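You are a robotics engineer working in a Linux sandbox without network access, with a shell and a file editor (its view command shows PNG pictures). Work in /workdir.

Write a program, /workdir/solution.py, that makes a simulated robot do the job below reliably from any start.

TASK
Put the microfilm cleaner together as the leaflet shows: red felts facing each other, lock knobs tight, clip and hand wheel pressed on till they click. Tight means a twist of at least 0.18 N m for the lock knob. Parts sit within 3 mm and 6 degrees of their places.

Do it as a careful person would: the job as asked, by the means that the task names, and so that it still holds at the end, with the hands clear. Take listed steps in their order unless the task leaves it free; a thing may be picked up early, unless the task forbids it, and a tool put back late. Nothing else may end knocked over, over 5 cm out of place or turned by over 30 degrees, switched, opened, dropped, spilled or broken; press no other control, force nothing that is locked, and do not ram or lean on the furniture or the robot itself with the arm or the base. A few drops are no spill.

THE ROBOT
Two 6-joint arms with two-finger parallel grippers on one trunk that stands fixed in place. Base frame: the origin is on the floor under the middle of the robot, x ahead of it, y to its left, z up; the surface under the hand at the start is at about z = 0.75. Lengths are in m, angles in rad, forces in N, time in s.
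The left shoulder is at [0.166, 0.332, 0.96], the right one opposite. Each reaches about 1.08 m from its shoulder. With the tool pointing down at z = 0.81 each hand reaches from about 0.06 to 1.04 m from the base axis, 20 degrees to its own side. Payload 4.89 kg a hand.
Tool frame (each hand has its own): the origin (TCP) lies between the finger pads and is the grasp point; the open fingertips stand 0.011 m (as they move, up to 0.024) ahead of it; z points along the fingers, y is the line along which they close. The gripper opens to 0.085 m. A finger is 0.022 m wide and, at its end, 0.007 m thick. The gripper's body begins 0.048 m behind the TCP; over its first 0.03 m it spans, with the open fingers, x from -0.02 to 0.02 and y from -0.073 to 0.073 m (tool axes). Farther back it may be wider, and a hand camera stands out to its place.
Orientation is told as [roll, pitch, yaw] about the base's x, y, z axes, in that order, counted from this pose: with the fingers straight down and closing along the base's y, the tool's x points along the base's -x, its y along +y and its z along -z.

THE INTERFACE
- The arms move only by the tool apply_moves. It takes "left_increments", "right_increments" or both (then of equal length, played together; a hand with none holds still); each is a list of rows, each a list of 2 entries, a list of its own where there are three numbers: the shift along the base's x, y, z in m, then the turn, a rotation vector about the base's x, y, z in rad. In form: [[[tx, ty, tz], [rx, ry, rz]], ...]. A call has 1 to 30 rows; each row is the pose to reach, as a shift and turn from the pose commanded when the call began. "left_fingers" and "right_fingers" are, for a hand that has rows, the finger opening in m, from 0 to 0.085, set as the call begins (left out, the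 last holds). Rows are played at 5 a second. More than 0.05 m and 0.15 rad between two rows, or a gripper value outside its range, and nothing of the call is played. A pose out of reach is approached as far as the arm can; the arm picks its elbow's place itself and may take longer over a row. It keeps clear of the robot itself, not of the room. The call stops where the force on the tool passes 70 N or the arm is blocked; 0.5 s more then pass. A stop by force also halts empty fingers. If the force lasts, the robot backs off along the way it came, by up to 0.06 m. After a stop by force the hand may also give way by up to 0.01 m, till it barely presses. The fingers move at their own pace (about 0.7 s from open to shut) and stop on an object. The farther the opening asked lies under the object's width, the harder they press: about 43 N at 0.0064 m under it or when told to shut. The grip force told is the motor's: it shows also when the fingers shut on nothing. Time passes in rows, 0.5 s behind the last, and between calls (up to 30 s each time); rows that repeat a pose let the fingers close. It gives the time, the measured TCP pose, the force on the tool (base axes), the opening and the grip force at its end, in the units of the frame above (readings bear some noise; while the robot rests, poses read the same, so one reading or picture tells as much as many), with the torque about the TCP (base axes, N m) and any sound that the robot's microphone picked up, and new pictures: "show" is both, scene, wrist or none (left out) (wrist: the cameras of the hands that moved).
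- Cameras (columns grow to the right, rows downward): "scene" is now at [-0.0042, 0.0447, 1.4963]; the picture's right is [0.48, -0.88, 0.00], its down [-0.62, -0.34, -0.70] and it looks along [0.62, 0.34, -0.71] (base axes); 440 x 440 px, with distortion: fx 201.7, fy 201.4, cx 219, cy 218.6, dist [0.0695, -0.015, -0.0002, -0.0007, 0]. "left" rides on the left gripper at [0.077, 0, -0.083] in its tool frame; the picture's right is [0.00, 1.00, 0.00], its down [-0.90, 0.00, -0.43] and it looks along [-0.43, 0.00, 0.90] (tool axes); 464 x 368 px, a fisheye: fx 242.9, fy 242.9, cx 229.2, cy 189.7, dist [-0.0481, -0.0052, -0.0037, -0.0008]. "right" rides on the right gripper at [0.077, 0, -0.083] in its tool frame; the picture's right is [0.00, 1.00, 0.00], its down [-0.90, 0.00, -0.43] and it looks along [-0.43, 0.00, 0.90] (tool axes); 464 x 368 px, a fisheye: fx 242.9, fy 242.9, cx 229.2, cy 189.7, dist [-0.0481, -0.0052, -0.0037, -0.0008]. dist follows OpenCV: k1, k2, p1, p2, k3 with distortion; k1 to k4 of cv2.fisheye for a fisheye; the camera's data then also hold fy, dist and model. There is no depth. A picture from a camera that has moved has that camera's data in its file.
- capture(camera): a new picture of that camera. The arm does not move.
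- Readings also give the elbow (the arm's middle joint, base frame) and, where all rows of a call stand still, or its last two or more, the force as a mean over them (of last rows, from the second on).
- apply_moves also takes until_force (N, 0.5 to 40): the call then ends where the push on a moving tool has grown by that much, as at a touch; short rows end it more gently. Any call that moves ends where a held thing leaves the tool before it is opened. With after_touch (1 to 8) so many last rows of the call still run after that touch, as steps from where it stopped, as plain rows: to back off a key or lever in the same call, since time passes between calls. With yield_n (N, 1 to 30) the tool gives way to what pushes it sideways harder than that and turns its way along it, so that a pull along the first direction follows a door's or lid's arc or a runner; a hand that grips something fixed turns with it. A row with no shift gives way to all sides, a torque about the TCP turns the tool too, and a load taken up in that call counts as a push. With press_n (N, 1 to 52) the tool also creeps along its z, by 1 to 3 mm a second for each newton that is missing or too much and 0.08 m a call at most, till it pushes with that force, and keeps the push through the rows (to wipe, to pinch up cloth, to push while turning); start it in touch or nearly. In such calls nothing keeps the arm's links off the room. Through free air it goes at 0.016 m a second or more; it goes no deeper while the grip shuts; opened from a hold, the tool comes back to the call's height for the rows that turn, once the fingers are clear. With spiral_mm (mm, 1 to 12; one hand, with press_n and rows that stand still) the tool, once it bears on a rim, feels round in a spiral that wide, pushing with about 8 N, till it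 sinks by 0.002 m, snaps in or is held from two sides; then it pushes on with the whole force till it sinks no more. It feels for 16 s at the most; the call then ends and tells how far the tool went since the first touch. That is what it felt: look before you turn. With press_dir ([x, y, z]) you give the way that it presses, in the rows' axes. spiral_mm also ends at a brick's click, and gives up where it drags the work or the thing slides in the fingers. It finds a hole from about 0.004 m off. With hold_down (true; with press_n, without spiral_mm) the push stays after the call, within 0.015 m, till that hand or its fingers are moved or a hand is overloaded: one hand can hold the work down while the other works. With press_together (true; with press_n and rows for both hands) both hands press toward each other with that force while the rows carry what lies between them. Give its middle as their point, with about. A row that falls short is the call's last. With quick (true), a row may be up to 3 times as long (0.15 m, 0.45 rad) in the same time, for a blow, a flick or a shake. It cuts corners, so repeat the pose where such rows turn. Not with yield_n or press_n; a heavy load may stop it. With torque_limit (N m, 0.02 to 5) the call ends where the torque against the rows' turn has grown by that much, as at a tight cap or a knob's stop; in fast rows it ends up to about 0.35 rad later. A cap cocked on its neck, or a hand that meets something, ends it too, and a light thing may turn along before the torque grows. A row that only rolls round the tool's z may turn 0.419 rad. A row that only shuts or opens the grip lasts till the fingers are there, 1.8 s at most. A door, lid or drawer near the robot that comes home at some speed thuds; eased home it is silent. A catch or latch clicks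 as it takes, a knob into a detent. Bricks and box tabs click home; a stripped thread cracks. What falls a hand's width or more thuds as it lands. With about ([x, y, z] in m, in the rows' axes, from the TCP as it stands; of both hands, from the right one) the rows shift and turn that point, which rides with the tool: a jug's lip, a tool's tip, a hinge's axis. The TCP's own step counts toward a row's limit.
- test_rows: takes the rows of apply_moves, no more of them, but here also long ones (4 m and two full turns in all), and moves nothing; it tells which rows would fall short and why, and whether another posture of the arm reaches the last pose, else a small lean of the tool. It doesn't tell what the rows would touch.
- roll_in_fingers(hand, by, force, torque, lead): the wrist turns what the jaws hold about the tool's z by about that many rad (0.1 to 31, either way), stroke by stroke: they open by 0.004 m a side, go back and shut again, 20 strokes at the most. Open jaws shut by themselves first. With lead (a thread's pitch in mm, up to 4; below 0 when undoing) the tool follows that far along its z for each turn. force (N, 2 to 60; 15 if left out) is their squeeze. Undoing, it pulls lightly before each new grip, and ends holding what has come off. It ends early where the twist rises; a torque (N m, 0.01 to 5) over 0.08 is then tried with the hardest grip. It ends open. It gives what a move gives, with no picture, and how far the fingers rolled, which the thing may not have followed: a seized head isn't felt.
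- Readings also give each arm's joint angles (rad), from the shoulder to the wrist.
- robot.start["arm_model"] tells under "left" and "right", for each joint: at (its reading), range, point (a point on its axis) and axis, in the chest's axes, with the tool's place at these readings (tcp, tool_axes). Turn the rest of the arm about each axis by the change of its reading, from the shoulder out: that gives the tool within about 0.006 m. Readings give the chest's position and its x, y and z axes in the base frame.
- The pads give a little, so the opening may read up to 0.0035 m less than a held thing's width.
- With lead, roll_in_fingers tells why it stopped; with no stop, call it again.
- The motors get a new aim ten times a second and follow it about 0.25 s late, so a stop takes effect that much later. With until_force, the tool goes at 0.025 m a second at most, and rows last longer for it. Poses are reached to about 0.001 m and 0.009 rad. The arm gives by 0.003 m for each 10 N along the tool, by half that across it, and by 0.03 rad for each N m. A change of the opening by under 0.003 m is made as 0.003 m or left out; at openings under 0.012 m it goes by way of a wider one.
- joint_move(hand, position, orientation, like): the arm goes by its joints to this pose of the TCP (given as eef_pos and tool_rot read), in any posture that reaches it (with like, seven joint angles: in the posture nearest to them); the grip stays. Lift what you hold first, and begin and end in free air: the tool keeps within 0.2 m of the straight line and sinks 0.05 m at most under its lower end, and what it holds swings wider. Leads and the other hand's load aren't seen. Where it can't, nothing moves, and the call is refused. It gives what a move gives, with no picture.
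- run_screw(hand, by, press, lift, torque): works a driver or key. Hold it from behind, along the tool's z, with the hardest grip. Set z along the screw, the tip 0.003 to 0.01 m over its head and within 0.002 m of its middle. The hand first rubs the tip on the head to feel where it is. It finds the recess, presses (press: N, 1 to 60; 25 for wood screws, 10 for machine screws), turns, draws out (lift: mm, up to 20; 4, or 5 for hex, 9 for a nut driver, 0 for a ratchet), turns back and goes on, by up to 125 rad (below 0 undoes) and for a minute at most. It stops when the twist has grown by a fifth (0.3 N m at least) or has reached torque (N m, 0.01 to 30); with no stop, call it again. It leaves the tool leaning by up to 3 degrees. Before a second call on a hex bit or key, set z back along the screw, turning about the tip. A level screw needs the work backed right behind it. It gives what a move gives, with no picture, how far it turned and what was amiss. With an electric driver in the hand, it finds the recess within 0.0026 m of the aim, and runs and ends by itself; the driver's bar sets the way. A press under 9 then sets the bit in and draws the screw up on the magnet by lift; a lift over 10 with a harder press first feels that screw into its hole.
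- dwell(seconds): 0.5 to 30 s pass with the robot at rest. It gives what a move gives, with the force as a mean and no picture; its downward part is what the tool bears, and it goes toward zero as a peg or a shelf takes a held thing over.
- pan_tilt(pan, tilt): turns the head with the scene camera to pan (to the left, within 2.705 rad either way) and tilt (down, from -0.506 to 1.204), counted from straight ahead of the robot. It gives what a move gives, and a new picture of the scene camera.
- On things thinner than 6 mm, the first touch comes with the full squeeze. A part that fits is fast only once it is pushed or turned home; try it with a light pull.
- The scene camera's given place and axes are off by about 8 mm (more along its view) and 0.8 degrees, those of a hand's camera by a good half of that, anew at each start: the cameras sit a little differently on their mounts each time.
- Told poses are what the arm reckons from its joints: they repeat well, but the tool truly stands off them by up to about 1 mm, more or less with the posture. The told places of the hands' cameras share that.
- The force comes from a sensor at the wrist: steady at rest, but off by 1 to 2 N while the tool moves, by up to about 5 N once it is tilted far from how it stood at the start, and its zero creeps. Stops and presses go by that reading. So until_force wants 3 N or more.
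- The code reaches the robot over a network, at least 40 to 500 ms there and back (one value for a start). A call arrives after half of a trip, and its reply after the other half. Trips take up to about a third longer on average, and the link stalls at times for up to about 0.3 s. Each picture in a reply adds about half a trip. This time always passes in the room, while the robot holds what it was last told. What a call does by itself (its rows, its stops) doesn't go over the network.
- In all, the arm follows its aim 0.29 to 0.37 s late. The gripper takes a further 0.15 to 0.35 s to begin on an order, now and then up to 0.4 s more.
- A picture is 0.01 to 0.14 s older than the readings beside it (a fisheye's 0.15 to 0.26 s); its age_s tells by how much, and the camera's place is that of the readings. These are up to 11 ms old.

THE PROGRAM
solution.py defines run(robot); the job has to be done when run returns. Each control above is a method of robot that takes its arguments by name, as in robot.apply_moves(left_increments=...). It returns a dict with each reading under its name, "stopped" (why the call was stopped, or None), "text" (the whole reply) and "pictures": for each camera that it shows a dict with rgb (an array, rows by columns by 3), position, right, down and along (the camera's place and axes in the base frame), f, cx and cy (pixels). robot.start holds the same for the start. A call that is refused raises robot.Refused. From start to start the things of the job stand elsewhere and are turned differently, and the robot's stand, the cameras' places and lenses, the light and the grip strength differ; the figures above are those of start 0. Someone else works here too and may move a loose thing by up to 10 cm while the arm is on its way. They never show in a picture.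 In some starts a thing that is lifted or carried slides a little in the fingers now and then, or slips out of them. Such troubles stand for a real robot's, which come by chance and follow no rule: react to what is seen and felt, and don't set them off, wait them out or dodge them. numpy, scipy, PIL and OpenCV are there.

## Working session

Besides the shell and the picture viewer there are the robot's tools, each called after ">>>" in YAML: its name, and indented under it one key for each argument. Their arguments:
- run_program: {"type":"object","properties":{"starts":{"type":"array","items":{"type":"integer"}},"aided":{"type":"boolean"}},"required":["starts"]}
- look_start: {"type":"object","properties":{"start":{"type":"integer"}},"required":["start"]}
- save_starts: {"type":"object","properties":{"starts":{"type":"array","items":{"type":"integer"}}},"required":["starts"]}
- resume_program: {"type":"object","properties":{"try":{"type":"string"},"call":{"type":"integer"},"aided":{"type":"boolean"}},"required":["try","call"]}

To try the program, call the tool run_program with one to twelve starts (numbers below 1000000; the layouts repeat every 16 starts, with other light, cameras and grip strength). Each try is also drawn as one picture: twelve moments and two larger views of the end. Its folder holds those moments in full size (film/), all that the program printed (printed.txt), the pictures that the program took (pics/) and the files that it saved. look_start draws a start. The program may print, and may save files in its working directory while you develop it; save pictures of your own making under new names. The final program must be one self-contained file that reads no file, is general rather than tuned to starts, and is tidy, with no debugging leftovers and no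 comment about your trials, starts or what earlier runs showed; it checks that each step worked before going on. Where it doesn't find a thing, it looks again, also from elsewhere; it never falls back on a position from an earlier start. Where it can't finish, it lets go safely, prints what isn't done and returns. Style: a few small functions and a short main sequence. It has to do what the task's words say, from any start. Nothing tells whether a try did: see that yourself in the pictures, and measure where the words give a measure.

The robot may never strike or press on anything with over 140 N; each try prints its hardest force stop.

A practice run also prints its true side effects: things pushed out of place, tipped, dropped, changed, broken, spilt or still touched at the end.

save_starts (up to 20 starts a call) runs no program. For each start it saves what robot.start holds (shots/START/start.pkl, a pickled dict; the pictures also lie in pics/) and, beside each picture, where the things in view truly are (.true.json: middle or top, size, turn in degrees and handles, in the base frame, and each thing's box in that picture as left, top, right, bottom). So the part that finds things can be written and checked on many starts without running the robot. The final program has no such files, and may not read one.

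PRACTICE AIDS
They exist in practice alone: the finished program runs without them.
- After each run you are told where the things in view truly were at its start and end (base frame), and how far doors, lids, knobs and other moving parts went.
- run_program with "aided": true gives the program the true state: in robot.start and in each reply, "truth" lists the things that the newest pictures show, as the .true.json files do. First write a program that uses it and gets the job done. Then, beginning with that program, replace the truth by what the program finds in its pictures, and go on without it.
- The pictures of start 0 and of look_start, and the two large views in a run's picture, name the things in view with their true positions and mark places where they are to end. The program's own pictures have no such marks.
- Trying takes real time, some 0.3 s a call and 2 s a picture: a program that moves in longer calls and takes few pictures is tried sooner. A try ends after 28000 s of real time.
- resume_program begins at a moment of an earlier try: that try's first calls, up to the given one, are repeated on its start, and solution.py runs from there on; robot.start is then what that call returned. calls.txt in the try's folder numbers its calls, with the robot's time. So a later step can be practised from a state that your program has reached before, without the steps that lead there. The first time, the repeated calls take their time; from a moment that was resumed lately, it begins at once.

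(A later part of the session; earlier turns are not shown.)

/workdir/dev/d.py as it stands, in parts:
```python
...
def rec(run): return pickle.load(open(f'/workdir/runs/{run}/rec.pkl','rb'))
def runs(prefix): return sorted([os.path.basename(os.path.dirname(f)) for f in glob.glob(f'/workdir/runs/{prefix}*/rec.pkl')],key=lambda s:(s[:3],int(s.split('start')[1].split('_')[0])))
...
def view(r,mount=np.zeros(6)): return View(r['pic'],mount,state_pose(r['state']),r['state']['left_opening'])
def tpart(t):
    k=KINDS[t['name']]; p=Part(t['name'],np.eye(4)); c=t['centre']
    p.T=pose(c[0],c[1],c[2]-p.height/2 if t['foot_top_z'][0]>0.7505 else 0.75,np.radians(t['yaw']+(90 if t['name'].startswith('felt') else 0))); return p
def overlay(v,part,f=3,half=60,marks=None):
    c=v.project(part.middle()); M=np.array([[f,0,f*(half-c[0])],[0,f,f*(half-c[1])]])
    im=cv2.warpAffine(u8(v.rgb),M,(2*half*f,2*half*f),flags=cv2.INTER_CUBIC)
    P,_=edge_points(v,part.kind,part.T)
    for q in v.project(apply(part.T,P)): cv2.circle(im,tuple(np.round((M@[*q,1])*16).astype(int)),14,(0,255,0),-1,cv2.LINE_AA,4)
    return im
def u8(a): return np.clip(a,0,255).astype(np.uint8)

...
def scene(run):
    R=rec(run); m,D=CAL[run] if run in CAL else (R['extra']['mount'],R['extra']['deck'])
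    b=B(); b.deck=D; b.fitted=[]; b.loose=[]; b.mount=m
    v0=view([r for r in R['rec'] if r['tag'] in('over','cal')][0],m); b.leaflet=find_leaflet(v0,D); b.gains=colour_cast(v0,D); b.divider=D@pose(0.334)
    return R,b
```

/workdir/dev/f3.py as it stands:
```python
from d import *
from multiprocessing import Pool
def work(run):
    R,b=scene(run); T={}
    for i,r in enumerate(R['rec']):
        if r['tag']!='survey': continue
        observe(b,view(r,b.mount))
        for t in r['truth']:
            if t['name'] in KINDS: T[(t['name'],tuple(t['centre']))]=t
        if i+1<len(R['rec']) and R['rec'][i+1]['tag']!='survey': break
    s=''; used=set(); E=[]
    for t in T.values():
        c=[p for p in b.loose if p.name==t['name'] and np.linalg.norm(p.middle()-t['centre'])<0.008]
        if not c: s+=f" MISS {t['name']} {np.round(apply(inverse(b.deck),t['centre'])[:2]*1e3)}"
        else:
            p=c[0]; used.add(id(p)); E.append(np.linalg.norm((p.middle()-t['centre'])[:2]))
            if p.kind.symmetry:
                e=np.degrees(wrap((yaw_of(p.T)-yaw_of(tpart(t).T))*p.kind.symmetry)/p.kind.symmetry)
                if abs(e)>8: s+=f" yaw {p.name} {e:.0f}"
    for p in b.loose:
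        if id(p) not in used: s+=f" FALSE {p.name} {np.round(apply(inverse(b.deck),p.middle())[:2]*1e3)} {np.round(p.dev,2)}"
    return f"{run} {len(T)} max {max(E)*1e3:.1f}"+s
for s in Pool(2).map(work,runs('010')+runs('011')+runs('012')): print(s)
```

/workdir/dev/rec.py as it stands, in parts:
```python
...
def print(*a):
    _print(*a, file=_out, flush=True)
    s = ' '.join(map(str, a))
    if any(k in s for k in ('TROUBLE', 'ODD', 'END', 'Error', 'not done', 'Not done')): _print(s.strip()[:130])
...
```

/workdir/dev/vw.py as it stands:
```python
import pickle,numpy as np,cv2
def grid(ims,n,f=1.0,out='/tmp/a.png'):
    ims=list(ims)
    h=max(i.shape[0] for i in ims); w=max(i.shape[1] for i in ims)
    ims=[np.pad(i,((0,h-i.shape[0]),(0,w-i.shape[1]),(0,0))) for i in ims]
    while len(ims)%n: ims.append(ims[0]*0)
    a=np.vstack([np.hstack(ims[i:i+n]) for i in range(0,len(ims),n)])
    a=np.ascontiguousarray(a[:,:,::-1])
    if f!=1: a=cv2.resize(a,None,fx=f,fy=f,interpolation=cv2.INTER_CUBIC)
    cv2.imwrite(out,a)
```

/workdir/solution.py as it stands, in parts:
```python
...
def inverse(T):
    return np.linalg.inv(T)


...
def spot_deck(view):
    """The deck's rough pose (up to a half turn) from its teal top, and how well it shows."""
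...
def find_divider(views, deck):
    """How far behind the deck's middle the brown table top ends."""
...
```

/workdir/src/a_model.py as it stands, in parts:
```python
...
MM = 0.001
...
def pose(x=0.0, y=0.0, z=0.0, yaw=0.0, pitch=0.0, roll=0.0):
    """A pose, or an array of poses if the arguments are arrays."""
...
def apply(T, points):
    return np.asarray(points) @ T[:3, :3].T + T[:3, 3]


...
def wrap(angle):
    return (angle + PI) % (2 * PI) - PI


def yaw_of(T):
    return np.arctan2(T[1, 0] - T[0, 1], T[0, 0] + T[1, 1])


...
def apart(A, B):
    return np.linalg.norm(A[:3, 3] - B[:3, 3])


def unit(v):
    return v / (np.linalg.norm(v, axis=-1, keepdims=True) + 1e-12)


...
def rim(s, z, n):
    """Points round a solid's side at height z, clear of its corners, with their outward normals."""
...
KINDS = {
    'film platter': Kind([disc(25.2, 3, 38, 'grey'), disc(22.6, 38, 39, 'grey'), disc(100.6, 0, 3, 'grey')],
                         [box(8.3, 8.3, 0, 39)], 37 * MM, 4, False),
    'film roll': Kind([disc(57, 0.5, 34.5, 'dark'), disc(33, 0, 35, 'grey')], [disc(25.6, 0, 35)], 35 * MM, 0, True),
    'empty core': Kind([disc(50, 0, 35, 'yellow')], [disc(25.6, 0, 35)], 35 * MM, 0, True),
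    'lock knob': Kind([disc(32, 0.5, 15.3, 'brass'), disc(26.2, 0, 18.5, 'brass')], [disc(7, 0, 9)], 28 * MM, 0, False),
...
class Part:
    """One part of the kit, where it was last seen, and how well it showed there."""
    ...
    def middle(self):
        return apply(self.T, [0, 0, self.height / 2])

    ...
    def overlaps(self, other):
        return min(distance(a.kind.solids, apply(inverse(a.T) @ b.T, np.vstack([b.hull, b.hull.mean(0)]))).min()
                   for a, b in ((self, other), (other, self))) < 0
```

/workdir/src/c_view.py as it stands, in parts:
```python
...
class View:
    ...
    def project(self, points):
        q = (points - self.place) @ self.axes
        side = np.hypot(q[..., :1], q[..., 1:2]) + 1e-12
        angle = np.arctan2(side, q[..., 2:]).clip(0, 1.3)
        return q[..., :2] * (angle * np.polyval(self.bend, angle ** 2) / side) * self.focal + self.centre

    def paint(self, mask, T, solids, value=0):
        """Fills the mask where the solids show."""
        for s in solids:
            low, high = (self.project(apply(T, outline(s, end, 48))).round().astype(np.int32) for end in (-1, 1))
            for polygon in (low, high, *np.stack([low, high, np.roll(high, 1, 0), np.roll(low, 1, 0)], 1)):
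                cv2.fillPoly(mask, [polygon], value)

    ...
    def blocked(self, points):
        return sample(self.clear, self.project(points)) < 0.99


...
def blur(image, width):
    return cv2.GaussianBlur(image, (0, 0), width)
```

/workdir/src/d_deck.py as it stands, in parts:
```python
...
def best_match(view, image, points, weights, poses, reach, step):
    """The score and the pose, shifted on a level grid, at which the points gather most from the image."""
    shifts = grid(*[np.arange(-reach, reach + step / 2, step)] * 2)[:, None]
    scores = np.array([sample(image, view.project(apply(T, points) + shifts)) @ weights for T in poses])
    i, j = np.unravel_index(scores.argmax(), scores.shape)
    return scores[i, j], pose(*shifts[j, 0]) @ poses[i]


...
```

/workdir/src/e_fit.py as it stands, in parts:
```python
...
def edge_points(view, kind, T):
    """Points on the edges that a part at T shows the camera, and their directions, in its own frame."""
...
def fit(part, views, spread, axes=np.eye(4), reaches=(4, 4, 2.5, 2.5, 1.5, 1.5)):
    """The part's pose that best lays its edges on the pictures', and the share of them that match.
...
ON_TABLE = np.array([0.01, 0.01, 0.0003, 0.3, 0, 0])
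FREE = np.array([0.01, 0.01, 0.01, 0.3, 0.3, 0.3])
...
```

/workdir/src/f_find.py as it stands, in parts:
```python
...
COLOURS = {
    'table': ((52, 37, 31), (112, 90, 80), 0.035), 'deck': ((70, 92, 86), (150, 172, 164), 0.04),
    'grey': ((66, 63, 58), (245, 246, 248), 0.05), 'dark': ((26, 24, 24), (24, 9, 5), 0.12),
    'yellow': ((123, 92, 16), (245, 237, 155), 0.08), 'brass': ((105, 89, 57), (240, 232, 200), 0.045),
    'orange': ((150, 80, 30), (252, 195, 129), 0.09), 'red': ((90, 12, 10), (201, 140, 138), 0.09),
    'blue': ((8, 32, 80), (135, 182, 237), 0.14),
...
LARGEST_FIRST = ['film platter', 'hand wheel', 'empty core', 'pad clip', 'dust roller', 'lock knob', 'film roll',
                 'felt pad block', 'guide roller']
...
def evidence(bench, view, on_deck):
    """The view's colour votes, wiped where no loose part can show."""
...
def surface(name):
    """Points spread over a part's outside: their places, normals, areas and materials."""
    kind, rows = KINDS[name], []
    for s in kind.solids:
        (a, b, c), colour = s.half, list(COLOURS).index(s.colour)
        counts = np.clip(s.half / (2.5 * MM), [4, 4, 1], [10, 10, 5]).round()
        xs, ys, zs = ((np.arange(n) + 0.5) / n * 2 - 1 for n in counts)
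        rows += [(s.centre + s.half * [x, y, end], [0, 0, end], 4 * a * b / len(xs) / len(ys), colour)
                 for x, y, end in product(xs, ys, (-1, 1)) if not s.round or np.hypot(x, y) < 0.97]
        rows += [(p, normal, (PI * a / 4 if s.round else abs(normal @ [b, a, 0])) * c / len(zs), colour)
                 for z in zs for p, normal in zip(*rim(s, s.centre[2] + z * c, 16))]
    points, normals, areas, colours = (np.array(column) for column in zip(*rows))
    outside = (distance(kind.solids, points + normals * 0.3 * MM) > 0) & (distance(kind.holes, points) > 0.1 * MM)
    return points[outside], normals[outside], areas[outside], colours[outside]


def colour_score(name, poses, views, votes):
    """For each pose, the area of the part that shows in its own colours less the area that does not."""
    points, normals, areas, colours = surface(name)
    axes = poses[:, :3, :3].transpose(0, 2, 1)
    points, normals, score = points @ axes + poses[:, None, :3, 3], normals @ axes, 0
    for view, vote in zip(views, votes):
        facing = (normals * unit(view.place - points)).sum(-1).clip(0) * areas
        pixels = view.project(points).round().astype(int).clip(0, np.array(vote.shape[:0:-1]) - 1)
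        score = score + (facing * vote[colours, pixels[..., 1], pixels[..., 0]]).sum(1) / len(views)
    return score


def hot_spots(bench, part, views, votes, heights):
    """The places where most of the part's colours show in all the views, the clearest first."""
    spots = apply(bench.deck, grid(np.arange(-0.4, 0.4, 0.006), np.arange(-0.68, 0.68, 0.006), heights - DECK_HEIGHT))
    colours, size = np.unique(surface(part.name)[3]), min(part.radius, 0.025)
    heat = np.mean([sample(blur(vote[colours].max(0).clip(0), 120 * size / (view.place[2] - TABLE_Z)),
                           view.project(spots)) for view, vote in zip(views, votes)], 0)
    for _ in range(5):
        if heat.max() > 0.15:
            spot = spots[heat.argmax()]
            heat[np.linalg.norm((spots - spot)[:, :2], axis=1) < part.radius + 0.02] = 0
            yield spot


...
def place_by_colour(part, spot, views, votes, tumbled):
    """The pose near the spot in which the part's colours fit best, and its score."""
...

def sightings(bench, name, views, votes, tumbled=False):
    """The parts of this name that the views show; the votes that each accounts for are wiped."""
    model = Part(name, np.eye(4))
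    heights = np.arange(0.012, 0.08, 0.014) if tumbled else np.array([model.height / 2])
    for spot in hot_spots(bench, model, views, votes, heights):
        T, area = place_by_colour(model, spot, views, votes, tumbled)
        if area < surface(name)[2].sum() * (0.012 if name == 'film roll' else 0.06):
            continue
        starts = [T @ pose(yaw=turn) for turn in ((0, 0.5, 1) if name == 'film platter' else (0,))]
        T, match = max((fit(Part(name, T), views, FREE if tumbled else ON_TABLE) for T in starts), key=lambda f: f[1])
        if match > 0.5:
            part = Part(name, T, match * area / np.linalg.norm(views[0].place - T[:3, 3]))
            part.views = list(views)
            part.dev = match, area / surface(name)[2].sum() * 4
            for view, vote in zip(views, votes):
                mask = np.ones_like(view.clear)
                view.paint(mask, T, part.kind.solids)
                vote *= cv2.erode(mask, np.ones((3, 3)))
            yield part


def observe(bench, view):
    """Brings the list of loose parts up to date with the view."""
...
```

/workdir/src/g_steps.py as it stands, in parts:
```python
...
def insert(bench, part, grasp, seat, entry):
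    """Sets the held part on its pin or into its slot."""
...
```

View /tmp/a.png

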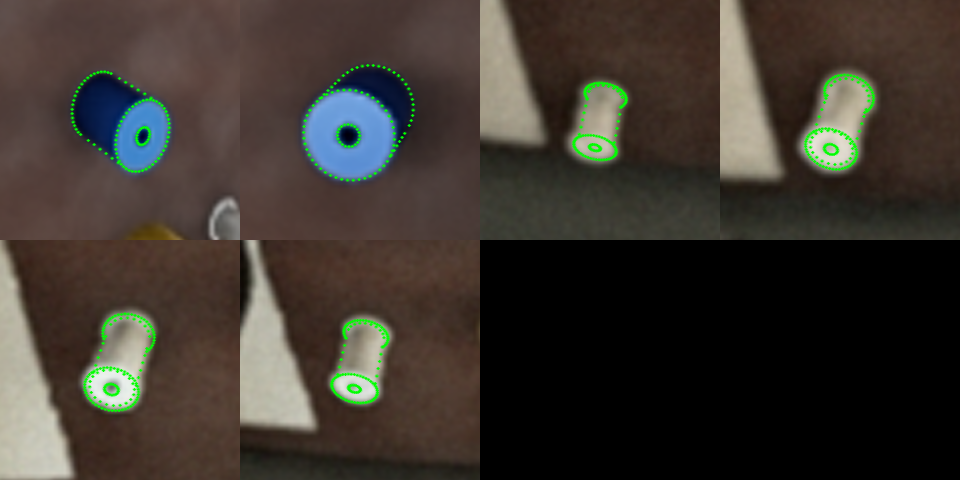

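```bash
cd /workdir && cat > dev/f4.py <<'E'
from d import *
for run,name in [('011_start32','dust roller'),('012_start56','guide roller'),('010_start20','guide roller')]:
    R,b=scene(run); p=None
    for r in [r for r in R['rec'] if r['tag']=='survey'][:5]:
        v=view(r,b.mount)
        for t in r['truth']:
            if t['name']==name: p=tpart(t)
        if p is None or v.blocked(p.middle()[None])[0]: observe(b,v); continue
        vt=[evidence(b,v,False)]; out=[]
        for n in LARGEST_FIRST:
            if n==name:
                for sp in hot_spots(b,p,[v],vt,np.array([0.02])):
                    T,a=place_by_colour(p,sp,[v],vt,False); T2,m=fit(Part(n,T),[v],ON_TABLE)
                    out.append(('spot',np.round((sp-p.middle())[:2]*1e3),np.round((T-p.T)[:2,3]*1e3),np.round((T2-p.T)[:2,3]*1e3),round(m,2)))
            out+=[(n[:4],np.round(q.dev,2)) for q in sightings(b,n,[v],vt) if apart(q.T,p.T)<0.06]
        observe(b,v)
        print(run,out,[q.name for q in b.loose if apart(q.T,p.T)<0.03])
E
python3 dev/f4.py
```

```text
011_start32 [('spot', array([4., 6.]), array([1., 1.]), array([ 0., -0.]), 0.98), ('spot', array([ -8., -30.]), array([1., 1.]), array([ 0., -0.]), 0.98), ('spot', array([16., 42.]), array([ 6., 14.]), array([ 0., -0.]), 0.98), ('dust', array([0.98, 0.93]))] ['dust roller']
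011_start32 [('spot', array([ 4., -0.]), array([ 1., -1.]), array([0., 0.]), 0.94), ('dust', array([0.93, 0.77]))] ['dust roller']
012_start56 [('film', array([0.53, 0.17]))] ['film roll']
012_start56 [('felt', array([0.57, 0.68]))] ['felt pad block']
010_start20 [('felt', array([0.51, 0.42]))] ['felt pad block']
010_start20 [('felt', array([0.54, 0.78]))] ['felt pad block']
```

```bash
cd /workdir && python3 - <<'E'
s=open('src/f_find.py').read()
s=s.replace('''    """Points spread over a part's outside: their places, normals, areas and materials."""
    kind, rows = KINDS[name], []
    for s in kind.solids:
        (a, b, c), colour = s.half, list(COLOURS).index(s.colour)
''','''    """Points spread over a part's outside: their places, normals, areas and materials.

    What lies off its middle, and so tells which way it faces, counts threefold.
    """
    kind, rows = KINDS[name], []
    for s in kind.solids:
        (a, b, c), colour = s.half * (1.7 if s.centre[0] > 5 * MM else 1), list(COLOURS).index(s.colour)
''')
s=s.replace("rim(s, s.centre[2] + z * c, 16)","rim(s, s.centre[2] + z * s.half[2], 16)")
s=s.replace("match * area / np","match ** 2 * area / np")
s=s.replace("for view, vote in zip(views, votes):\n                mask","for view, vote in zip(views, votes) if match > 0.62 else ():\n                mask")
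open('src/f_find.py','w').write(s)
E
python3 dev/f3.py | sed 's/yaw film platter -\?[0-9]*//g'; python3 - <<'E'
import sys; sys.path.insert(0,'/workdir/dev')
from d import *
R=rec('011_start32'); print([r['tag'] for r in R['rec']][:20])
E
```

```text
010_start16 12 max 6.6  yaw hand wheel -43
010_start17 12 max 3.8  
010_start18 12 max 2.8  
010_start19 12 max 2.1 
010_start20 12 max 2.0 
010_start21 12 max 4.1
010_start22 12 max 1.8 
010_start23 12 max 5.1  
010_start24 12 max 3.1  
010_start25 12 max 1.3  MISS guide roller [ 86. 250.] FALSE felt pad block [ 88. 248.] [1.   0.42]
010_start26 12 max 2.6  
010_start27 12 max 3.0
011_start32 12 max 1.6 MISS dust roller [-86. 292.]
011_start35 12 max 2.9  
011_start40 12 max 1.2 
012_start48 12 max 2.6
012_start49 12 max 1.1 FALSE guide roller [ 183. -401.] [0.96 0.35]
012_start50 12 max 2.8 
012_start51 12 max 1.7
012_start52 12 max 1.8 
012_start53 12 max 2.5  yaw hand wheel -25
012_start54 12 max 3.3  yaw hand wheel -165
012_start55 12 max 1.9  
012_start56 12 max 2.4  yaw hand wheel -10 MISS guide roller [261. 257.] FALSE felt pad block [267. 253.] [0.66 0.51]
012_start57 12 max 1.8  
012_start58 12 max 2.6
012_start59 12 max 2.8 yaw hand wheel 32
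['first', 'cal', 'cal', 'cal', 'cal', 'cal', 'cal', 'cal', 'cal', 'survey', 'survey', 'survey', 'survey', 'survey', 'high film platter', 'pre film platter', 'at film platter', 'shut film platter', 'lifted film platter', 'ferry film platter']
```

```bash
cd /workdir && cat > dev/f4.py <<'E'
from d import *
ims=[]
for run,uv in [('011_start32',(-86,292)),('010_start25',(86,250)),('012_start49',(183,-401))]:
    R,b=scene(run); c=apply(b.deck,[uv[0]*MM,uv[1]*MM,-0.03])
    for r in [r for r in R['rec'] if r['tag']=='survey'][:5]:
        v=view(r,b.mount); before=[q for q in b.loose if np.linalg.norm(q.T[:3,3]-c)<0.03]
        observe(b,v); after=[q for q in b.loose if np.linalg.norm(q.T[:3,3]-c)<0.03]
        if before!=after:
            q=(after or before)[0]; print(run,[(q.name,np.round(q.dev,2)) for q in after],v.project(q.middle()),v.blocked(apply(q.T,q.hull)).mean())
            v.rgb=v.rgb*(0.6+0.4*v.clear[...,None]); ims.append(overlay(v,q,3,40))
sheet(ims,4)
E
python3 dev/f4.py
```

```text
011_start32 [('dust roller', array([0.98, 0.93]))] [389.19 164.54] 0.0
011_start32 [] [163.74   1.51] 0.5625
010_start25 [('guide roller', array([0.78, 0.89]))] [145.87  75.18] 0.0
010_start25 [('guide roller', array([0.83, 1.03]))] [159.83 235.96] 0.0
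010_start25 [('felt pad block', array([1.  , 0.42]))] [356.44 241.5 ] 0.578125
012_start49 [('guide roller', array([0.96, 0.35]))] [ 67.95 268.03] 0.6875
```

View /tmp/a.png

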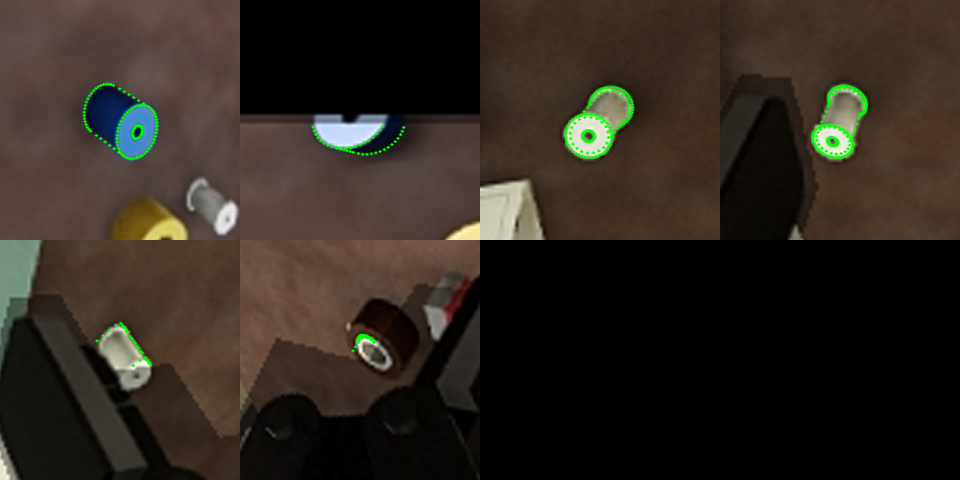

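```bash
cd /workdir && python3 - <<'E'
s=open('src/f_find.py').read()
i=s.index('def sightings')
s=s[:i]+'''def in_sight(part, view):
    return view.blocked(apply(part.T, part.hull)).mean() < 0.25


def sightings(bench, name, views, votes, tumbled=False):
    """The parts of this name that the views show; the votes that a clear one accounts for are wiped."""
    model = Part(name, np.eye(4))
    heights = np.arange(0.012, 0.08, 0.014) if tumbled else np.array([model.height / 2])
    for spot in hot_spots(bench, model, views, votes, heights):
        T, area = place_by_colour(model, spot, views, votes, tumbled)
        if area < surface(name)[2].sum() * (0.012 if name == 'film roll' else 0.06):
            continue
        starts = [T @ pose(yaw=turn) for turn in ((0, 0.5, 1) if name == 'film platter' else (0,))]
        T, match = max((fit(Part(name, T), views, FREE if tumbled else ON_TABLE) for T in starts), key=lambda f: f[1])
        part = Part(name, T, match ** 2 * area / np.linalg.norm(views[0].place - T[:3, 3]) ** 3)
        part.dev = match, area / surface(name)[2].sum() * 4
        for view, vote in zip(views, votes) if match > 0.62 else ():
            mask = np.ones_like(view.clear)
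            view.paint(mask, T, part.kind.solids)
            vote *= cv2.erode(mask, np.ones((3, 3)))
        if match > 0.5 and any(in_sight(part, view) for view in views):
            yield part


def gone(part, view, votes):
    return (in_sight(part, view) and colour_score(part.name, part.T[None], [view], votes) < 0
            and fit(part, [view], ON_TABLE)[1] < 0.4)


def observe(bench, view):
    """Brings the list of loose parts up to date with the view."""
    votes = [evidence(bench, view, False)]
    bench.loose = [part for part in bench.loose if not gone(part, view, votes)]
    for name in LARGEST_FIRST:
        for part in sightings(bench, name, [view], votes):
            rivals = [other for other in bench.loose if other.overlaps(part)]
            if all(other.score < part.score for other in rivals):
                bench.loose = [other for other in bench.loose if other not in rivals] + [part]
'''
open('src/f_find.py','w').write(s)
E
python3 dev/f3.py | sed 's/yaw film platter -\?[0-9]*//g' | grep -E "MISS|FALSE"
cat > dev/f5.py <<'E'
from d import *
from multiprocessing import Pool
def work(run):
    R,b=scene(run); out=[]
    for i,r in enumerate(R['rec']):
        if not r['tag'].startswith('high'): continue
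        v=view(r,b.mount); b.loose=[]; name=r['tag'][5:]
        ts=[t for t in r['truth'] if t['name'] in KINDS]
        b.fitted=[tpart(t) for t in ts if t['foot_top_z'][0]>0.77]
        observe(b,v); pr=r.get('prior')
        if pr is None: continue
        t=min([t for t in ts if t['name']==name],key=lambda t:np.linalg.norm(t['centre'][:2]-pr[:2,3]),default=None)
        if t is None: continue
        c=[p for p in b.loose if p.name==name and np.linalg.norm(p.middle()-t['centre'])<0.01]; tp=tpart(t)
        f=[(p.name,np.round(p.dev,2)) for p in b.loose if not any(u['name']==p.name and np.linalg.norm(p.middle()-u['centre'])<0.01 for u in ts)]
        if f: print(run,i,'FALSE',f)
        if not c: print(run,i,'MISS',name,v.blocked(apply(tp.T,tp.hull)).mean(),fit(tp,[v],ON_TABLE)[1]); continue
        p=c[0]; n=p.kind.symmetry
        out.append((name,*p.dev,np.linalg.norm((p.middle()-t['centre'])[:2])*1e3,abs(np.degrees(wrap((yaw_of(p.T)-yaw_of(tp.T))*n)/n)) if n else 0))
    return out
O=sum(Pool(2).map(work,runs('011')+runs('012')),[])
for n in KINDS:
    a=np.array([o[1:] for o in O if o[0]==n]); print(n,len(a),'min match,share',a.min(0)[:2],'max err',a.max(0)[2:], 'med',np.median(a,0))
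E
python3 dev/f5.py
```

```text
011_start40 32 MISS film roll 0.0 0.8774193548387097
012_start53 110 MISS pad clip 0.0 1.0
011_start32 38 MISS film roll 0.0 0.8589743589743589
011_start32 41 MISS film roll 0.0 0.8653846153846154
011_start32 46 MISS film roll 0.0 0.8525641025641025
011_start35 32 FALSE [('guide roller', array([0.61, 0.36]))]
012_start55 32 MISS film roll 0.0 0.8734177215189873
012_start59 32 MISS film roll 0.0 0.879746835443038
film platter 29 min match,share [0.64 1.  ] max err [ 1.89 13.14] med [0.78 1.58 0.56 3.61]
film roll 6 min match,share [0.87 0.1 ] max err [1.12 0.  ] med [0.9  0.17 0.64 0.  ]
empty core 11 min match,share [0.92 0.65] max err [1.13 0.  ] med [0.95 0.68 0.4  0.  ]
lock knob 18 min match,share [0.59 0.44] max err [1.88 0.  ] med [0.71 0.99 0.97 0.  ]
felt pad block 22 min match,share [0.7  0.32] max err [1.12 1.09] med [0.9  0.5  0.55 0.34]
pad clip 6 min match,share [0.88 1.16] max err [1.27 0.38] med [1.   1.25 0.49 0.21]
dust roller 7 min match,share [0.89 0.64] max err [1.86 0.  ] med [0.92 0.66 0.52 0.  ]
guide roller 6 min match,share [0.64 0.44] max err [1.24 0.  ] med [0.67 0.78 0.73 0.  ]
hand wheel 10 min match,share [0.51 0.83] max err [1.27 2.66] med [0.69 0.89 0.56 1.13]
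```

```bash
cd /workdir && cat > dev/f4.py <<'E'
from d import *
ims=[]
for run,i in [('011_start40',32),('012_start53',110),('011_start32',38),('012_start55',32),('012_start59',32)]:
    R,b=scene(run); r=R['rec'][i]; name=r['tag'][5:]; v=view(r,b.mount)
    ts=[t for t in r['truth'] if t['name'] in KINDS]; b.fitted=[tpart(t) for t in ts if t['foot_top_z'][0]>0.77]
    p=tpart([t for t in ts if t['name']==name][0]); vt=[evidence(b,v,False)]; out=[]
    for n in LARGEST_FIRST:
        if n==name:
            for sp in hot_spots(b,p,[v],vt,np.array([p.height/2])):
                T,a=place_by_colour(p,sp,[v],vt,False); T2,m=fit(Part(n,T),[v],ON_TABLE)
                out.append(('spot',np.round((sp-p.middle())[:2]*1e3),np.round((T-p.T)[:2,3]*1e3),round(a/surface(n)[2].sum()*4,2),round(m,2)))
        out+=[(n[:4],np.round(q.dev,2)) for q in sightings(b,n,[v],vt) if apart(q.T,p.T)<0.06]
    print(run,colour_score(name,p.T[None],[v],[evidence(b,v,False)])/surface(name)[2].sum()*4,out)
    c=v.project(p.middle()).astype(int); im=np.pad(u8(v.rgb*b.gains*1.3),((60,60),(60,60),(0,0)))[c[1]:c[1]+120,c[0]:c[0]+120]
    ims.append(cv2.resize(im,None,fx=2,fy=2))
sheet(ims,5)
E
python3 dev/f4.py
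```

```text
011_start40 [0.13] [('spot', array([-3., -2.]), array([-12.,  -3.]), np.float64(0.14), 0.21), ('spot', array([ -3., 190.]), array([  2., 205.]), np.float64(0.14), 0.2), ('spot', array([ 417., -278.]), array([ 396., -264.]), np.float64(0.44), 0.6), ('spot', array([ 375., -248.]), array([ 386., -268.]), np.float64(0.43), 0.64), ('spot', array([171.,  70.]), array([157.,  52.]), np.float64(0.02), 0.24)]
012_start53 [1.25] [('spot', array([-14.,   5.]), array([-5.,  1.]), np.float64(1.25), 0.44), ('spot', array([ 52., -19.]), array([10., -2.]), np.float64(1.01), 0.38)]
011_start32 [0.02] [('spot', array([-9., -4.]), array([-15.,  -3.]), np.float64(0.14), 0.2), ('spot', array([189., -10.]), array([181.,   5.]), np.float64(0.08), 0.28), ('spot', array([ 39., -22.]), array([  5., -22.]), np.float64(0.12), 0.17), ('spot', array([ 93., 200.]), array([ 87., 197.]), np.float64(0.05), 0.24)]
012_start55 [0.07] [('spot', array([47.,  5.]), array([52., 22.]), np.float64(0.33), 0.04), ('spot', array([-7., -1.]), array([16.,  7.]), np.float64(0.29), 0.16), ('spot', array([95., 17.]), array([97., 15.]), np.float64(0.33), 0.16), ('spot', array([ 401., -192.]), array([ 378., -171.]), np.float64(0.49), 0.58), ('spot', array([ 353., -168.]), array([ 362., -168.]), np.float64(0.47), 0.62)]
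012_start59 [0.33] [('spot', array([ 7., 19.]), array([27.,  2.]), np.float64(0.43), 0.12), ('spot', array([ 43., -17.]), array([27., -3.]), np.float64(0.43), 0.08), ('spot', array([  6., 139.]), array([ 16., 159.]), np.float64(0.22), 0.25), ('spot', array([439., -16.]), array([428., -15.]), np.float64(0.32), 0.7), ('spot', array([385., -11.]), array([411., -28.]), np.float64(0.27), 0.61)]
```

View /tmp/a.png

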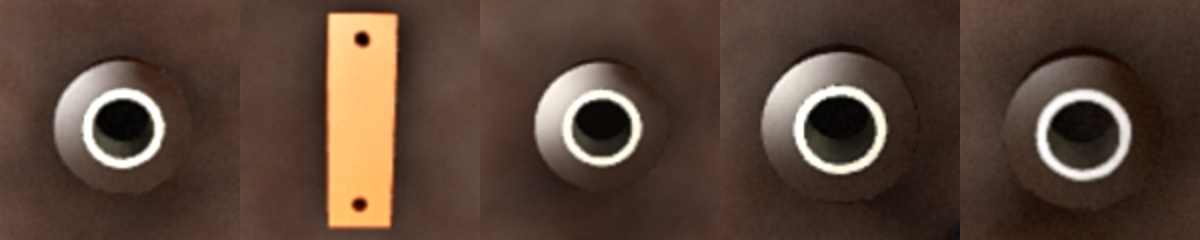

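```bash
cd /workdir && python3 - <<'E'
s=open('src/f_find.py').read()
s=s.replace('''        starts = [T @ pose(yaw=turn) for turn in ((0, 0.5, 1) if name == 'film platter' else (0,))]
''','''        starts = [S @ pose(yaw=turn) for S in (T, place_by_edges(model, T, views[0]))
                  for turn in ((0, 0.5, 1) if name == 'film platter' else (0,))]
''')
s=s.replace('''def in_sight(''','''def place_by_edges(part, T, view):
    """The pose level with T and near it at which the part's edges lie on the picture's."""
    slope = np.hypot(*np.gradient(blur(np.sqrt(view.rgb + 10), 1), axis=(0, 1))).max(2)
    points = edge_points(view, part.kind, T)[0]
    return best_match(view, slope * view.clear, points, np.ones(len(points)), [T], min(part.radius, 0.03), 2 * MM)[1]


def in_sight(''')
s=s.replace('''    colours, size = np.unique''','''    spots = spots[unit(views[0].place - spots)[:, 2] > 0.65]
    colours, size = np.unique''')
open('src/f_find.py','w').write(s)
E
time python3 dev/f3.py | sed 's/yaw film platter -\?[0-9]*//g' | grep -E "MISS|FALSE"; python3 dev/f5.py
```

```text
010_start16 12 max 3.1  MISS film roll [-173. -404.] yaw hand wheel -43 FALSE guide roller [-172. -406.] [0.69 0.64]
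film platter 29 min match,share [0.64 1.  ] max err [ 1.89 13.14] med [0.78 1.58 0.56 3.61]
film roll 12 min match,share [0.85 0.1 ] max err [1.12 0.  ] med [0.88 0.16 0.6  0.  ]
empty core 11 min match,share [0.92 0.65] max err [1.13 0.  ] med [0.95 0.68 0.4  0.  ]
lock knob 18 min match,share [0.59 0.44] max err [1.88 0.  ] med [0.71 0.99 0.97 0.  ]
felt pad block 22 min match,share [0.72 0.32] max err [1.12 1.09] med [0.9  0.5  0.55 0.34]
pad clip 7 min match,share [0.88 1.16] max err [1.27 0.43] med [1.   1.25 0.55 0.35]
dust roller 7 min match,share [0.89 0.64] max err [1.86 0.  ] med [0.92 0.66 0.52 0.  ]
guide roller 6 min match,share [0.64 0.44] max err [1.24 0.  ] med [0.67 0.78 0.73 0.  ]
hand wheel 10 min match,share [0.51 0.83] max err [1.27 2.66] med [0.69 0.89 0.56 1.13]
real	1m1.552s
user	1m53.719s
sys	0m2.280s
```

```bash
cd /workdir && sed -i 's/match \*\* 2 \* area \/ np/match ** 4 * max(area, 0.1 * whole) \/ np/; s/if area < surface(name)\[2\].sum() \* (0.012/if area < whole * (0.012/; s/    model = Part(name, np.eye(4))$/    model, whole = Part(name, np.eye(4)), surface(name)[2].sum()/' src/f_find.py && cat runs/012*/log.txt | awk '/^[a-z]/{n=$1" "$2} /^   down/{if(NF>2){d[n]=d[n]" "$2}} /spiral/{print n, $0} END{for(k in d)print k, d[k]}' | cut -c1-200
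cat > dev/v1.py <<'E'
from d import *
from multiprocessing import Pool
def work(run):
    R=rec(run); m=R['extra']['mount']; out=[]
    for i,r in enumerate(R['rec']):
        if not r['tag'].startswith('done'): continue
        v=view(r,m); p=Part(r['name'],r['prior']); T,mt=fit(p,[v],ON_TABLE)
        t=min([t for t in r['truth'] if t['name']==p.name],key=lambda t:np.linalg.norm(t['centre']-p.middle()))
        out.append((p.name,mt,apart(T,p.T)*1e3,abs(np.degrees(wrap(yaw_of(T)-yaw_of(p.T)))),np.linalg.norm(t['centre']-p.middle())*1e3))
    return out
O=sum(Pool(2).map(work,runs('012')),[])
for n in KINDS:
    a=np.array([o[1:] for o in O if o[0]==n])
    if len(a): print(n,len(a),'match',np.sort(a[:,0])[:4],'shift',np.sort(a[:,1])[-4:],'yaw',np.sort(a[:,2])[-3:],'true',np.sort(a[:,3])[-3:])
E
python3 dev/v1.py; grep -h -A12 "^hand wheel\|^pad clip" runs/012_start53/log.txt | cut -c1-110 | head -50; grep -h "stroke\|twist" runs/012_start53/log.txt | head -8
```

```text
film platter    spiral 0.8 [-0.4 -0.4] stopped in row 3 (left hand): it sank and bears again, or is held from two sides; the commanded pose is now the measured one
hand wheel    spiral 1.3 [-1.8  0. ] stopped in row 3 (left hand): it sank and bears again, or is held from two sides; the commanded pose is now the measured one
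film platter    spiral 2.7 [ 0.6 -0.2] stopped in row 3 (left hand): it sank and bears again, or is held from two sides; the commanded pose is now the measured one
film platter    spiral 4.4 [ 0.2 -0.8] stopped in row 3 (left hand): it sank and bears again, or is held from two sides; the commanded pose is now the measured one
film platter    spiral 1.0 [-0.5  0.1] stopped in row 3 (left hand): it sank and bears again, or is held from two sides; the commanded pose is now the measured one
film platter    spiral 1.1 [-0.6 -0.7] stopped in row 3 (left hand): it sank and bears again, or is held from two sides; the commanded pose is now the measured one
felt pad    spiral -8.5 [-4.6 -0. ] stopped in row 3 (left hand): it sank and bears again, or is held from two sides; the commanded pose is now the measured one
film platter    spiral 2.6 [ 0.6 -1.2] stopped in row 3 (left hand): it sank and bears again, or is held from two sides; the commanded pose is now the measured one
film platter    spiral 33.8 [0.7 1.5] stopped in row 3 (left hand): it sank and bears again, or is held from two sides; the commanded pose is now the measured one
felt pad    spiral 3.5 [-6.6  1.4] stopped in row 3 (left hand): it sank and bears again, or is held from two sides; the commanded pose is now the measured one
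film platter    spiral 2.3 [-0.6 -0.2] stopped in row 3 (left hand): it sank and bears again, or is held from two sides; the commanded pose is now the measured one
film platter    spiral 35.6 [0.4 0.5] stopped in row 3 (left hand): it sank and bears again, or is held from two sides; the commanded pose is now the measured one
felt pad    spiral -9.7 [-5.  -0.3] stopped in row 3 (left hand): it sank and bears again, or is held from two sides; the commanded pose is now the measured one
pad clip    spiral 0.5 [-0.6 -0.4] None
pad clip  0.1 0.4 0.4 5.6 0.4
felt pad  0.2 0.3 20.4 1.0 1.3 3.1 0.7 19.5 0.0 0.8
guide roller  -1.0 0.3 0.5 0.8 -0.2
lock knob  0.1 -1.2 0.1 0.6 -0.2 0.3 1.0 0.2 -0.6 -1.5 1.3 -2.2
hand wheel  12.6 1.0 1.4 0.8 0.5
dust roller  -0.2 0.2 1.1 0.9 -0.4
empty core  0.9 0.2 1.4 0.9 1.1 1.0
film roll  1.2 -0.2 0.9 1.2 1.6 0.8
film platter  0.7 34.1 36.4 1.4 4.3 34.7 34.5 2.6 1.9 1.8 34.2 0.8 0.6 36.6 35.7 1.6 1.3 0.8 0.5
film platter 13 match [0.68 0.7  0.71 0.73] shift [0.76 0.84 0.96 1.23] yaw [4.15 4.52 6.58] true [1.52 1.53 1.73]
film roll 6 match [0.9  0.91 0.92 0.94] shift [0.7  0.85 1.   1.02] yaw [0.82 1.35 2.52] true [1.03 1.08 1.31]
empty core 6 match [0.66 0.77 0.78 0.83] shift [0.53 0.84 0.95 0.97] yaw [2.21 2.21 2.93] true [1.13 1.22 1.32]
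lock knob 12 match [0.57 0.59 0.63 0.63] shift [0.36 0.5  0.57 0.64] yaw [1.16 1.45 1.64] true [1.3  1.34 1.52]
felt pad block 9 match [0.53 0.6  0.7  0.72] shift [0.66 0.74 0.76 1.13] yaw [1.7  1.84 1.92] true [ 1.28 20.99 21.12]
pad clip 5 match [0.73 0.75 0.76 0.82] shift [0.44 0.53 0.57 0.85] yaw [0.06 0.18 0.68] true [0.89 0.98 1.24]
dust roller 5 match [0.84 0.88 0.89 0.9 ] shift [0.54 0.64 0.67 0.74] yaw [1.38 1.49 1.55] true [1.46 1.49 1.91]
guide roller 5 match [0.6  0.62 0.65 0.66] shift [0.24 0.54 0.57 0.7 ] yaw [0.64 0.87 1.35] true [0.81 1.72 1.78]
hand wheel 5 match [0.63 0.65 0.67 0.75] shift [0.43 0.59 0.6  0.85] yaw [1.4  3.01 3.95] true [0.74 0.98 1.52]
pad clip 587.0
   high    m 1.00 fit-prior [-0.7 -0.2  0.4] pitch 0.0 w 0.0455 | true-prior [0. 0. 0.] tilt 0 dyaw 0.4
   pre     m 0.90 fit-prior [ 0.   0.1 -0.2] pitch 0.0 w 0.0455 | true-prior [ 0.7  0.3 -0.4] tilt 0 dyaw 0.5
   at      m 0.94 fit-prior [0. 0. 0.] pitch 0.0 w 0.0455 | true-prior [ 0.6  0.  -0.3] tilt 0 dyaw 0.5
   shut    m 1.00 fit-prior [ 0.2  0.2 -0.3] pitch -0.1 w 0.0281 | true-prior [ 0.6  0.3 -0.5] tilt 0 dyaw 0.5
   lift at 601.3 [ 21. 389.  -2.]
   lifted  m 1.00 fit-prior [-0.2  0.2 -1.2] pitch 1.1 w 0.0281 | true-prior [ 0.4  0.4 -0.9] tilt 0 dyaw 0.3
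   above   m 0.95 fit-prior [-0.2  0.2 -0.5] pitch 0.4 w 0.0281 | true-prior [ 0.6 -0.3 -1.1] tilt 0 dyaw 0.1
   near    m 0.92 fit-prior [-0.2  0.3 -0.3] pitch 0.2 w 0.0281 | true-prior [ 0.5 -0.4 -0.4] tilt 0 dyaw 0.2
   down 0.4 off [ 0.1 -0. ] [0.1, 0.6, 1.2]
   seated  m 0.98 fit-prior [-0.4  0.2  0.1] pitch -0.0 w 0.0281 | true-prior [ 0.2 -0.7 -0. ] tilt 0 dyaw 0.0
   touch 0.6
   press 0.5 [-0.5, 0.5, 6.9]
--
hand wheel 704.6
   high    m 0.75 fit-prior [-0.5  0.4  1.5] pitch 0.0 w 0.0688 | true-prior [0. 0. 0.] tilt 0 dyaw 3.2
   pre     m 0.78 fit-prior [-0.3 -0.   0.5] pitch 0.0 w 0.0688 | true-prior [ 0.5 -0.4 -1.5] tilt 0 dyaw 4.4
   at      m 0.74 fit-prior [0. 0. 0.] pitch 0.0 w 0.0688 | true-prior [ 0.8 -0.3 -1.8] tilt 0 dyaw 5.2
   shut    m 0.73 fit-prior [-0.1  0.1  0.7] pitch -0.1 w 0.05 | true-prior [ 0.5  0.1 -1.6] tilt 0 dyaw 5.7
   lift at 724.1 [ 172. -433.   -0.]
   lifted  m 0.69 fit-prior [0.2 0.2 0.6] pitch -0.2 w 0.05 | true-prior [ 1.8  0.4 -1.7] tilt 0 dyaw 5.4
   above   m 0.74 fit-prior [ 0.3  0.3 -0.7] pitch 0.2 w 0.05 | true-prior [ 1.5 -0.2 -2.4] tilt 0 dyaw 5.7
   near    m 0.73 fit-prior [ 0.1  0.1 -0.1] pitch 0.4 w 0.05 | true-prior [ 1.4 -0.3 -2. ] tilt 0 dyaw 5.9
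   down 1.4 off [-0.7 -0.3] [-0.4, 1.0, 0.7]
   seated  m 0.66 fit-prior [-0.1 -0.   0.4] pitch 0.4 w 0.0497 | true-prior [ 1.2 -0.1 -2.1] tilt 1 dyaw 5.9
   touch 1.3
   press 1.1 [-2.0, 1.1, 6.9]
   stroke 5.29 False 4.1 [3.1, 2.5, 2.0] [-0.14, -0.02, 0.03] 20.4
   stroke 8.41 True 3.4 [-1.2, 2.7, -1.0] [0.0, -0.12, 0.03] 10.4
   twist False -0.8 [-0.16, 0.0, 0.04]
   stroke 10.3 False 3.5 [-0.7, 0.4, -0.9] [-0.02, -0.08, 0.03] 20.0
   stroke 15.71 False 2.7 [-0.6, 0.8, -0.4] [-0.07, -0.05, -0.02] 16.3
   stroke 21.11 False 2.3 [-0.3, 0.6, -0.4] [-0.07, -0.04, 0.03] 16.9
   stroke 26.23 True 2.2 [-0.4, 0.7, -0.2] [-0.08, -0.11, 0.02] 17.4
   twist False -0.8 [-0.12, -0.1, 0.03]
```

```bash
cd /workdir && cat > dev/v2.py <<'E'
from d import *
ims=[]
for run in runs('012'):
    R=rec(run); m=R['extra']['mount']
    for i,r in enumerate(R['rec']):
        if not r['tag'].startswith('done felt'): continue
        v=view(r,m); p=Part(r['name'],r['prior']); T,mt=fit(p,[v],ON_TABLE)
        t=min([t for t in r['truth'] if t['name']==p.name],key=lambda t:np.linalg.norm(t['centre']-p.middle()))
        print(run,round(mt,2),round(np.linalg.norm(t['centre']-p.middle())*1e3))
        ims.append(overlay(v,p,2,60))
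sheet(ims,5)
E
python3 dev/v2.py
```

```text
012_start48 0.88 0
012_start51 0.72 1
012_start51 0.6 21
012_start53 0.9 0
012_start53 0.91 0
012_start58 0.78 1
012_start58 0.53 21
012_start59 0.7 1
012_start59 0.72 1
```

View /tmp/a.png

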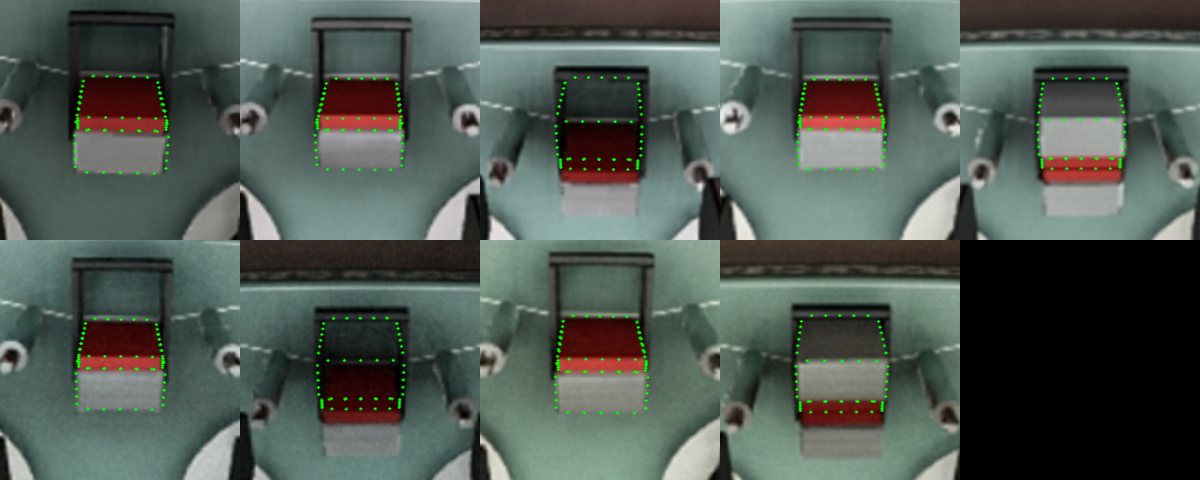

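```bash
cd /workdir && grep -n "'lock knob': Kind" -A1 solution.py | cut -c1-160; grep -h "twist True" runs/012*/log.txt; grep -h "stroke" runs/012*/log.txt | awk '{print $NF}' | sort -n | awk '{a[NR]=$1} END{print a[1],a[int(NR/4)],a[int(NR/2)],a[NR]}'; grep -h "heard\|press" runs/012_start53/log.txt runs/012_start59/log.txt | cut -c1-80
python3 - <<'E'
import sys; sys.path.insert(0,'/workdir/dev')
from d import *
out=[];S=[]
for run in runs('010')+runs('012'):
    R,b=scene(run); v0=view([r for r in R['rec'] if r['tag'] in('over','cal')][0],b.mount)
    out.append((inverse(b.deck)@find_divider([v0],b.deck))[0,3])
    f=[r for r in R['rec'] if r['tag']=='first']
    if f: S.append((spot_deck(view(f[0]))[0],spot_deck(v0)[0]))
print(np.round(np.array(out)*1e3)); print(np.array(S).T)
E
```

```text
123:    'lock knob': Kind([disc(31.5, 3, 16, 'brass'), disc(28, 0, 18, 'brass')], [], 28 * MM, 31.5 * MM, 0, False),
124-    'felt pad block': Kind([box(15, 30, 0, 41, 'grey', x=-2.5), box(5, 28, 0, 40, 'red', x=7.5)],
   twist True -0.21 [0.02, 0.04, -0.31]
   twist True -0.56 [-0.38, 0.09, -0.37]
   twist True -0.07 [-0.35, -0.06, -0.24]
   twist True -0.01 [0.01, 0.01, -0.28]
   twist True -0.38 [0.03, -0.15, -0.11]
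   twist True -0.07 [-0.47, -0.1, -0.1]
   twist True -0.0 [-0.11, 0.07, -0.37]
   twist True -0.52 [-0.13, -0.07, -0.05]
   twist True -0.25 [-0.49, -0.1, -0.17]
   twist True 0.04 [0.04, 0.04, -0.24]
   twist True -0.23 [-0.16, -0.05, -0.26]
   twist True -0.27 [-0.37, 0.19, -0.09]
0.0 16.3 17.1 43.0
   press 0.5 [-0.5, 0.5, 6.9]
   press 0.4 [-3.1, 0.3, 13.9]
   [heard] 629.7 snap
   press -0.8 [-5.1, 0.1, 19.0]
   press 1.1 [-2.0, 1.1, 6.9]
   press 0.9 [-4.2, 1.4, 14.3]
   press 0.6 [-6.2, 1.6, 21.5]
   press 0.5 [-7.1, 2.0, 26.2]
   [heard] 759.8 snap
   press -0.3 [-10.3, 2.4, 32.2]
   press 0.5 [-0.8, 0.8, 7.4]
   press 0.4 [-2.1, 0.6, 14.8]
   press 0.3 [-2.2, 1.9, 21.4]
   [heard] 448.2 snap
   press -0.7 [-3.9, 2.0, 27.2]
   press 1.3 [0.0, 0.3, 7.1]
   press 1.1 [-1.9, 1.1, 15.0]
   [heard] 537.0 snap
   press -0.3 [-0.8, 2.4, 18.6]
[334. 336. 332. 336. 336. 336. 336. 338. 336. 332. 334. 334. 334. 334. 316. 340. 328. 238. 338. 332. 326. 332. 338. 338.]
[[1.17 1.23 1.2  1.15 1.14 0.97 1.21 1.19 0.78 1.17 0.32 1.19]
 [1.26 1.11 1.36 1.22 1.27 1.29 1.31 1.23 1.2  1.26 0.99 1.15]]
```

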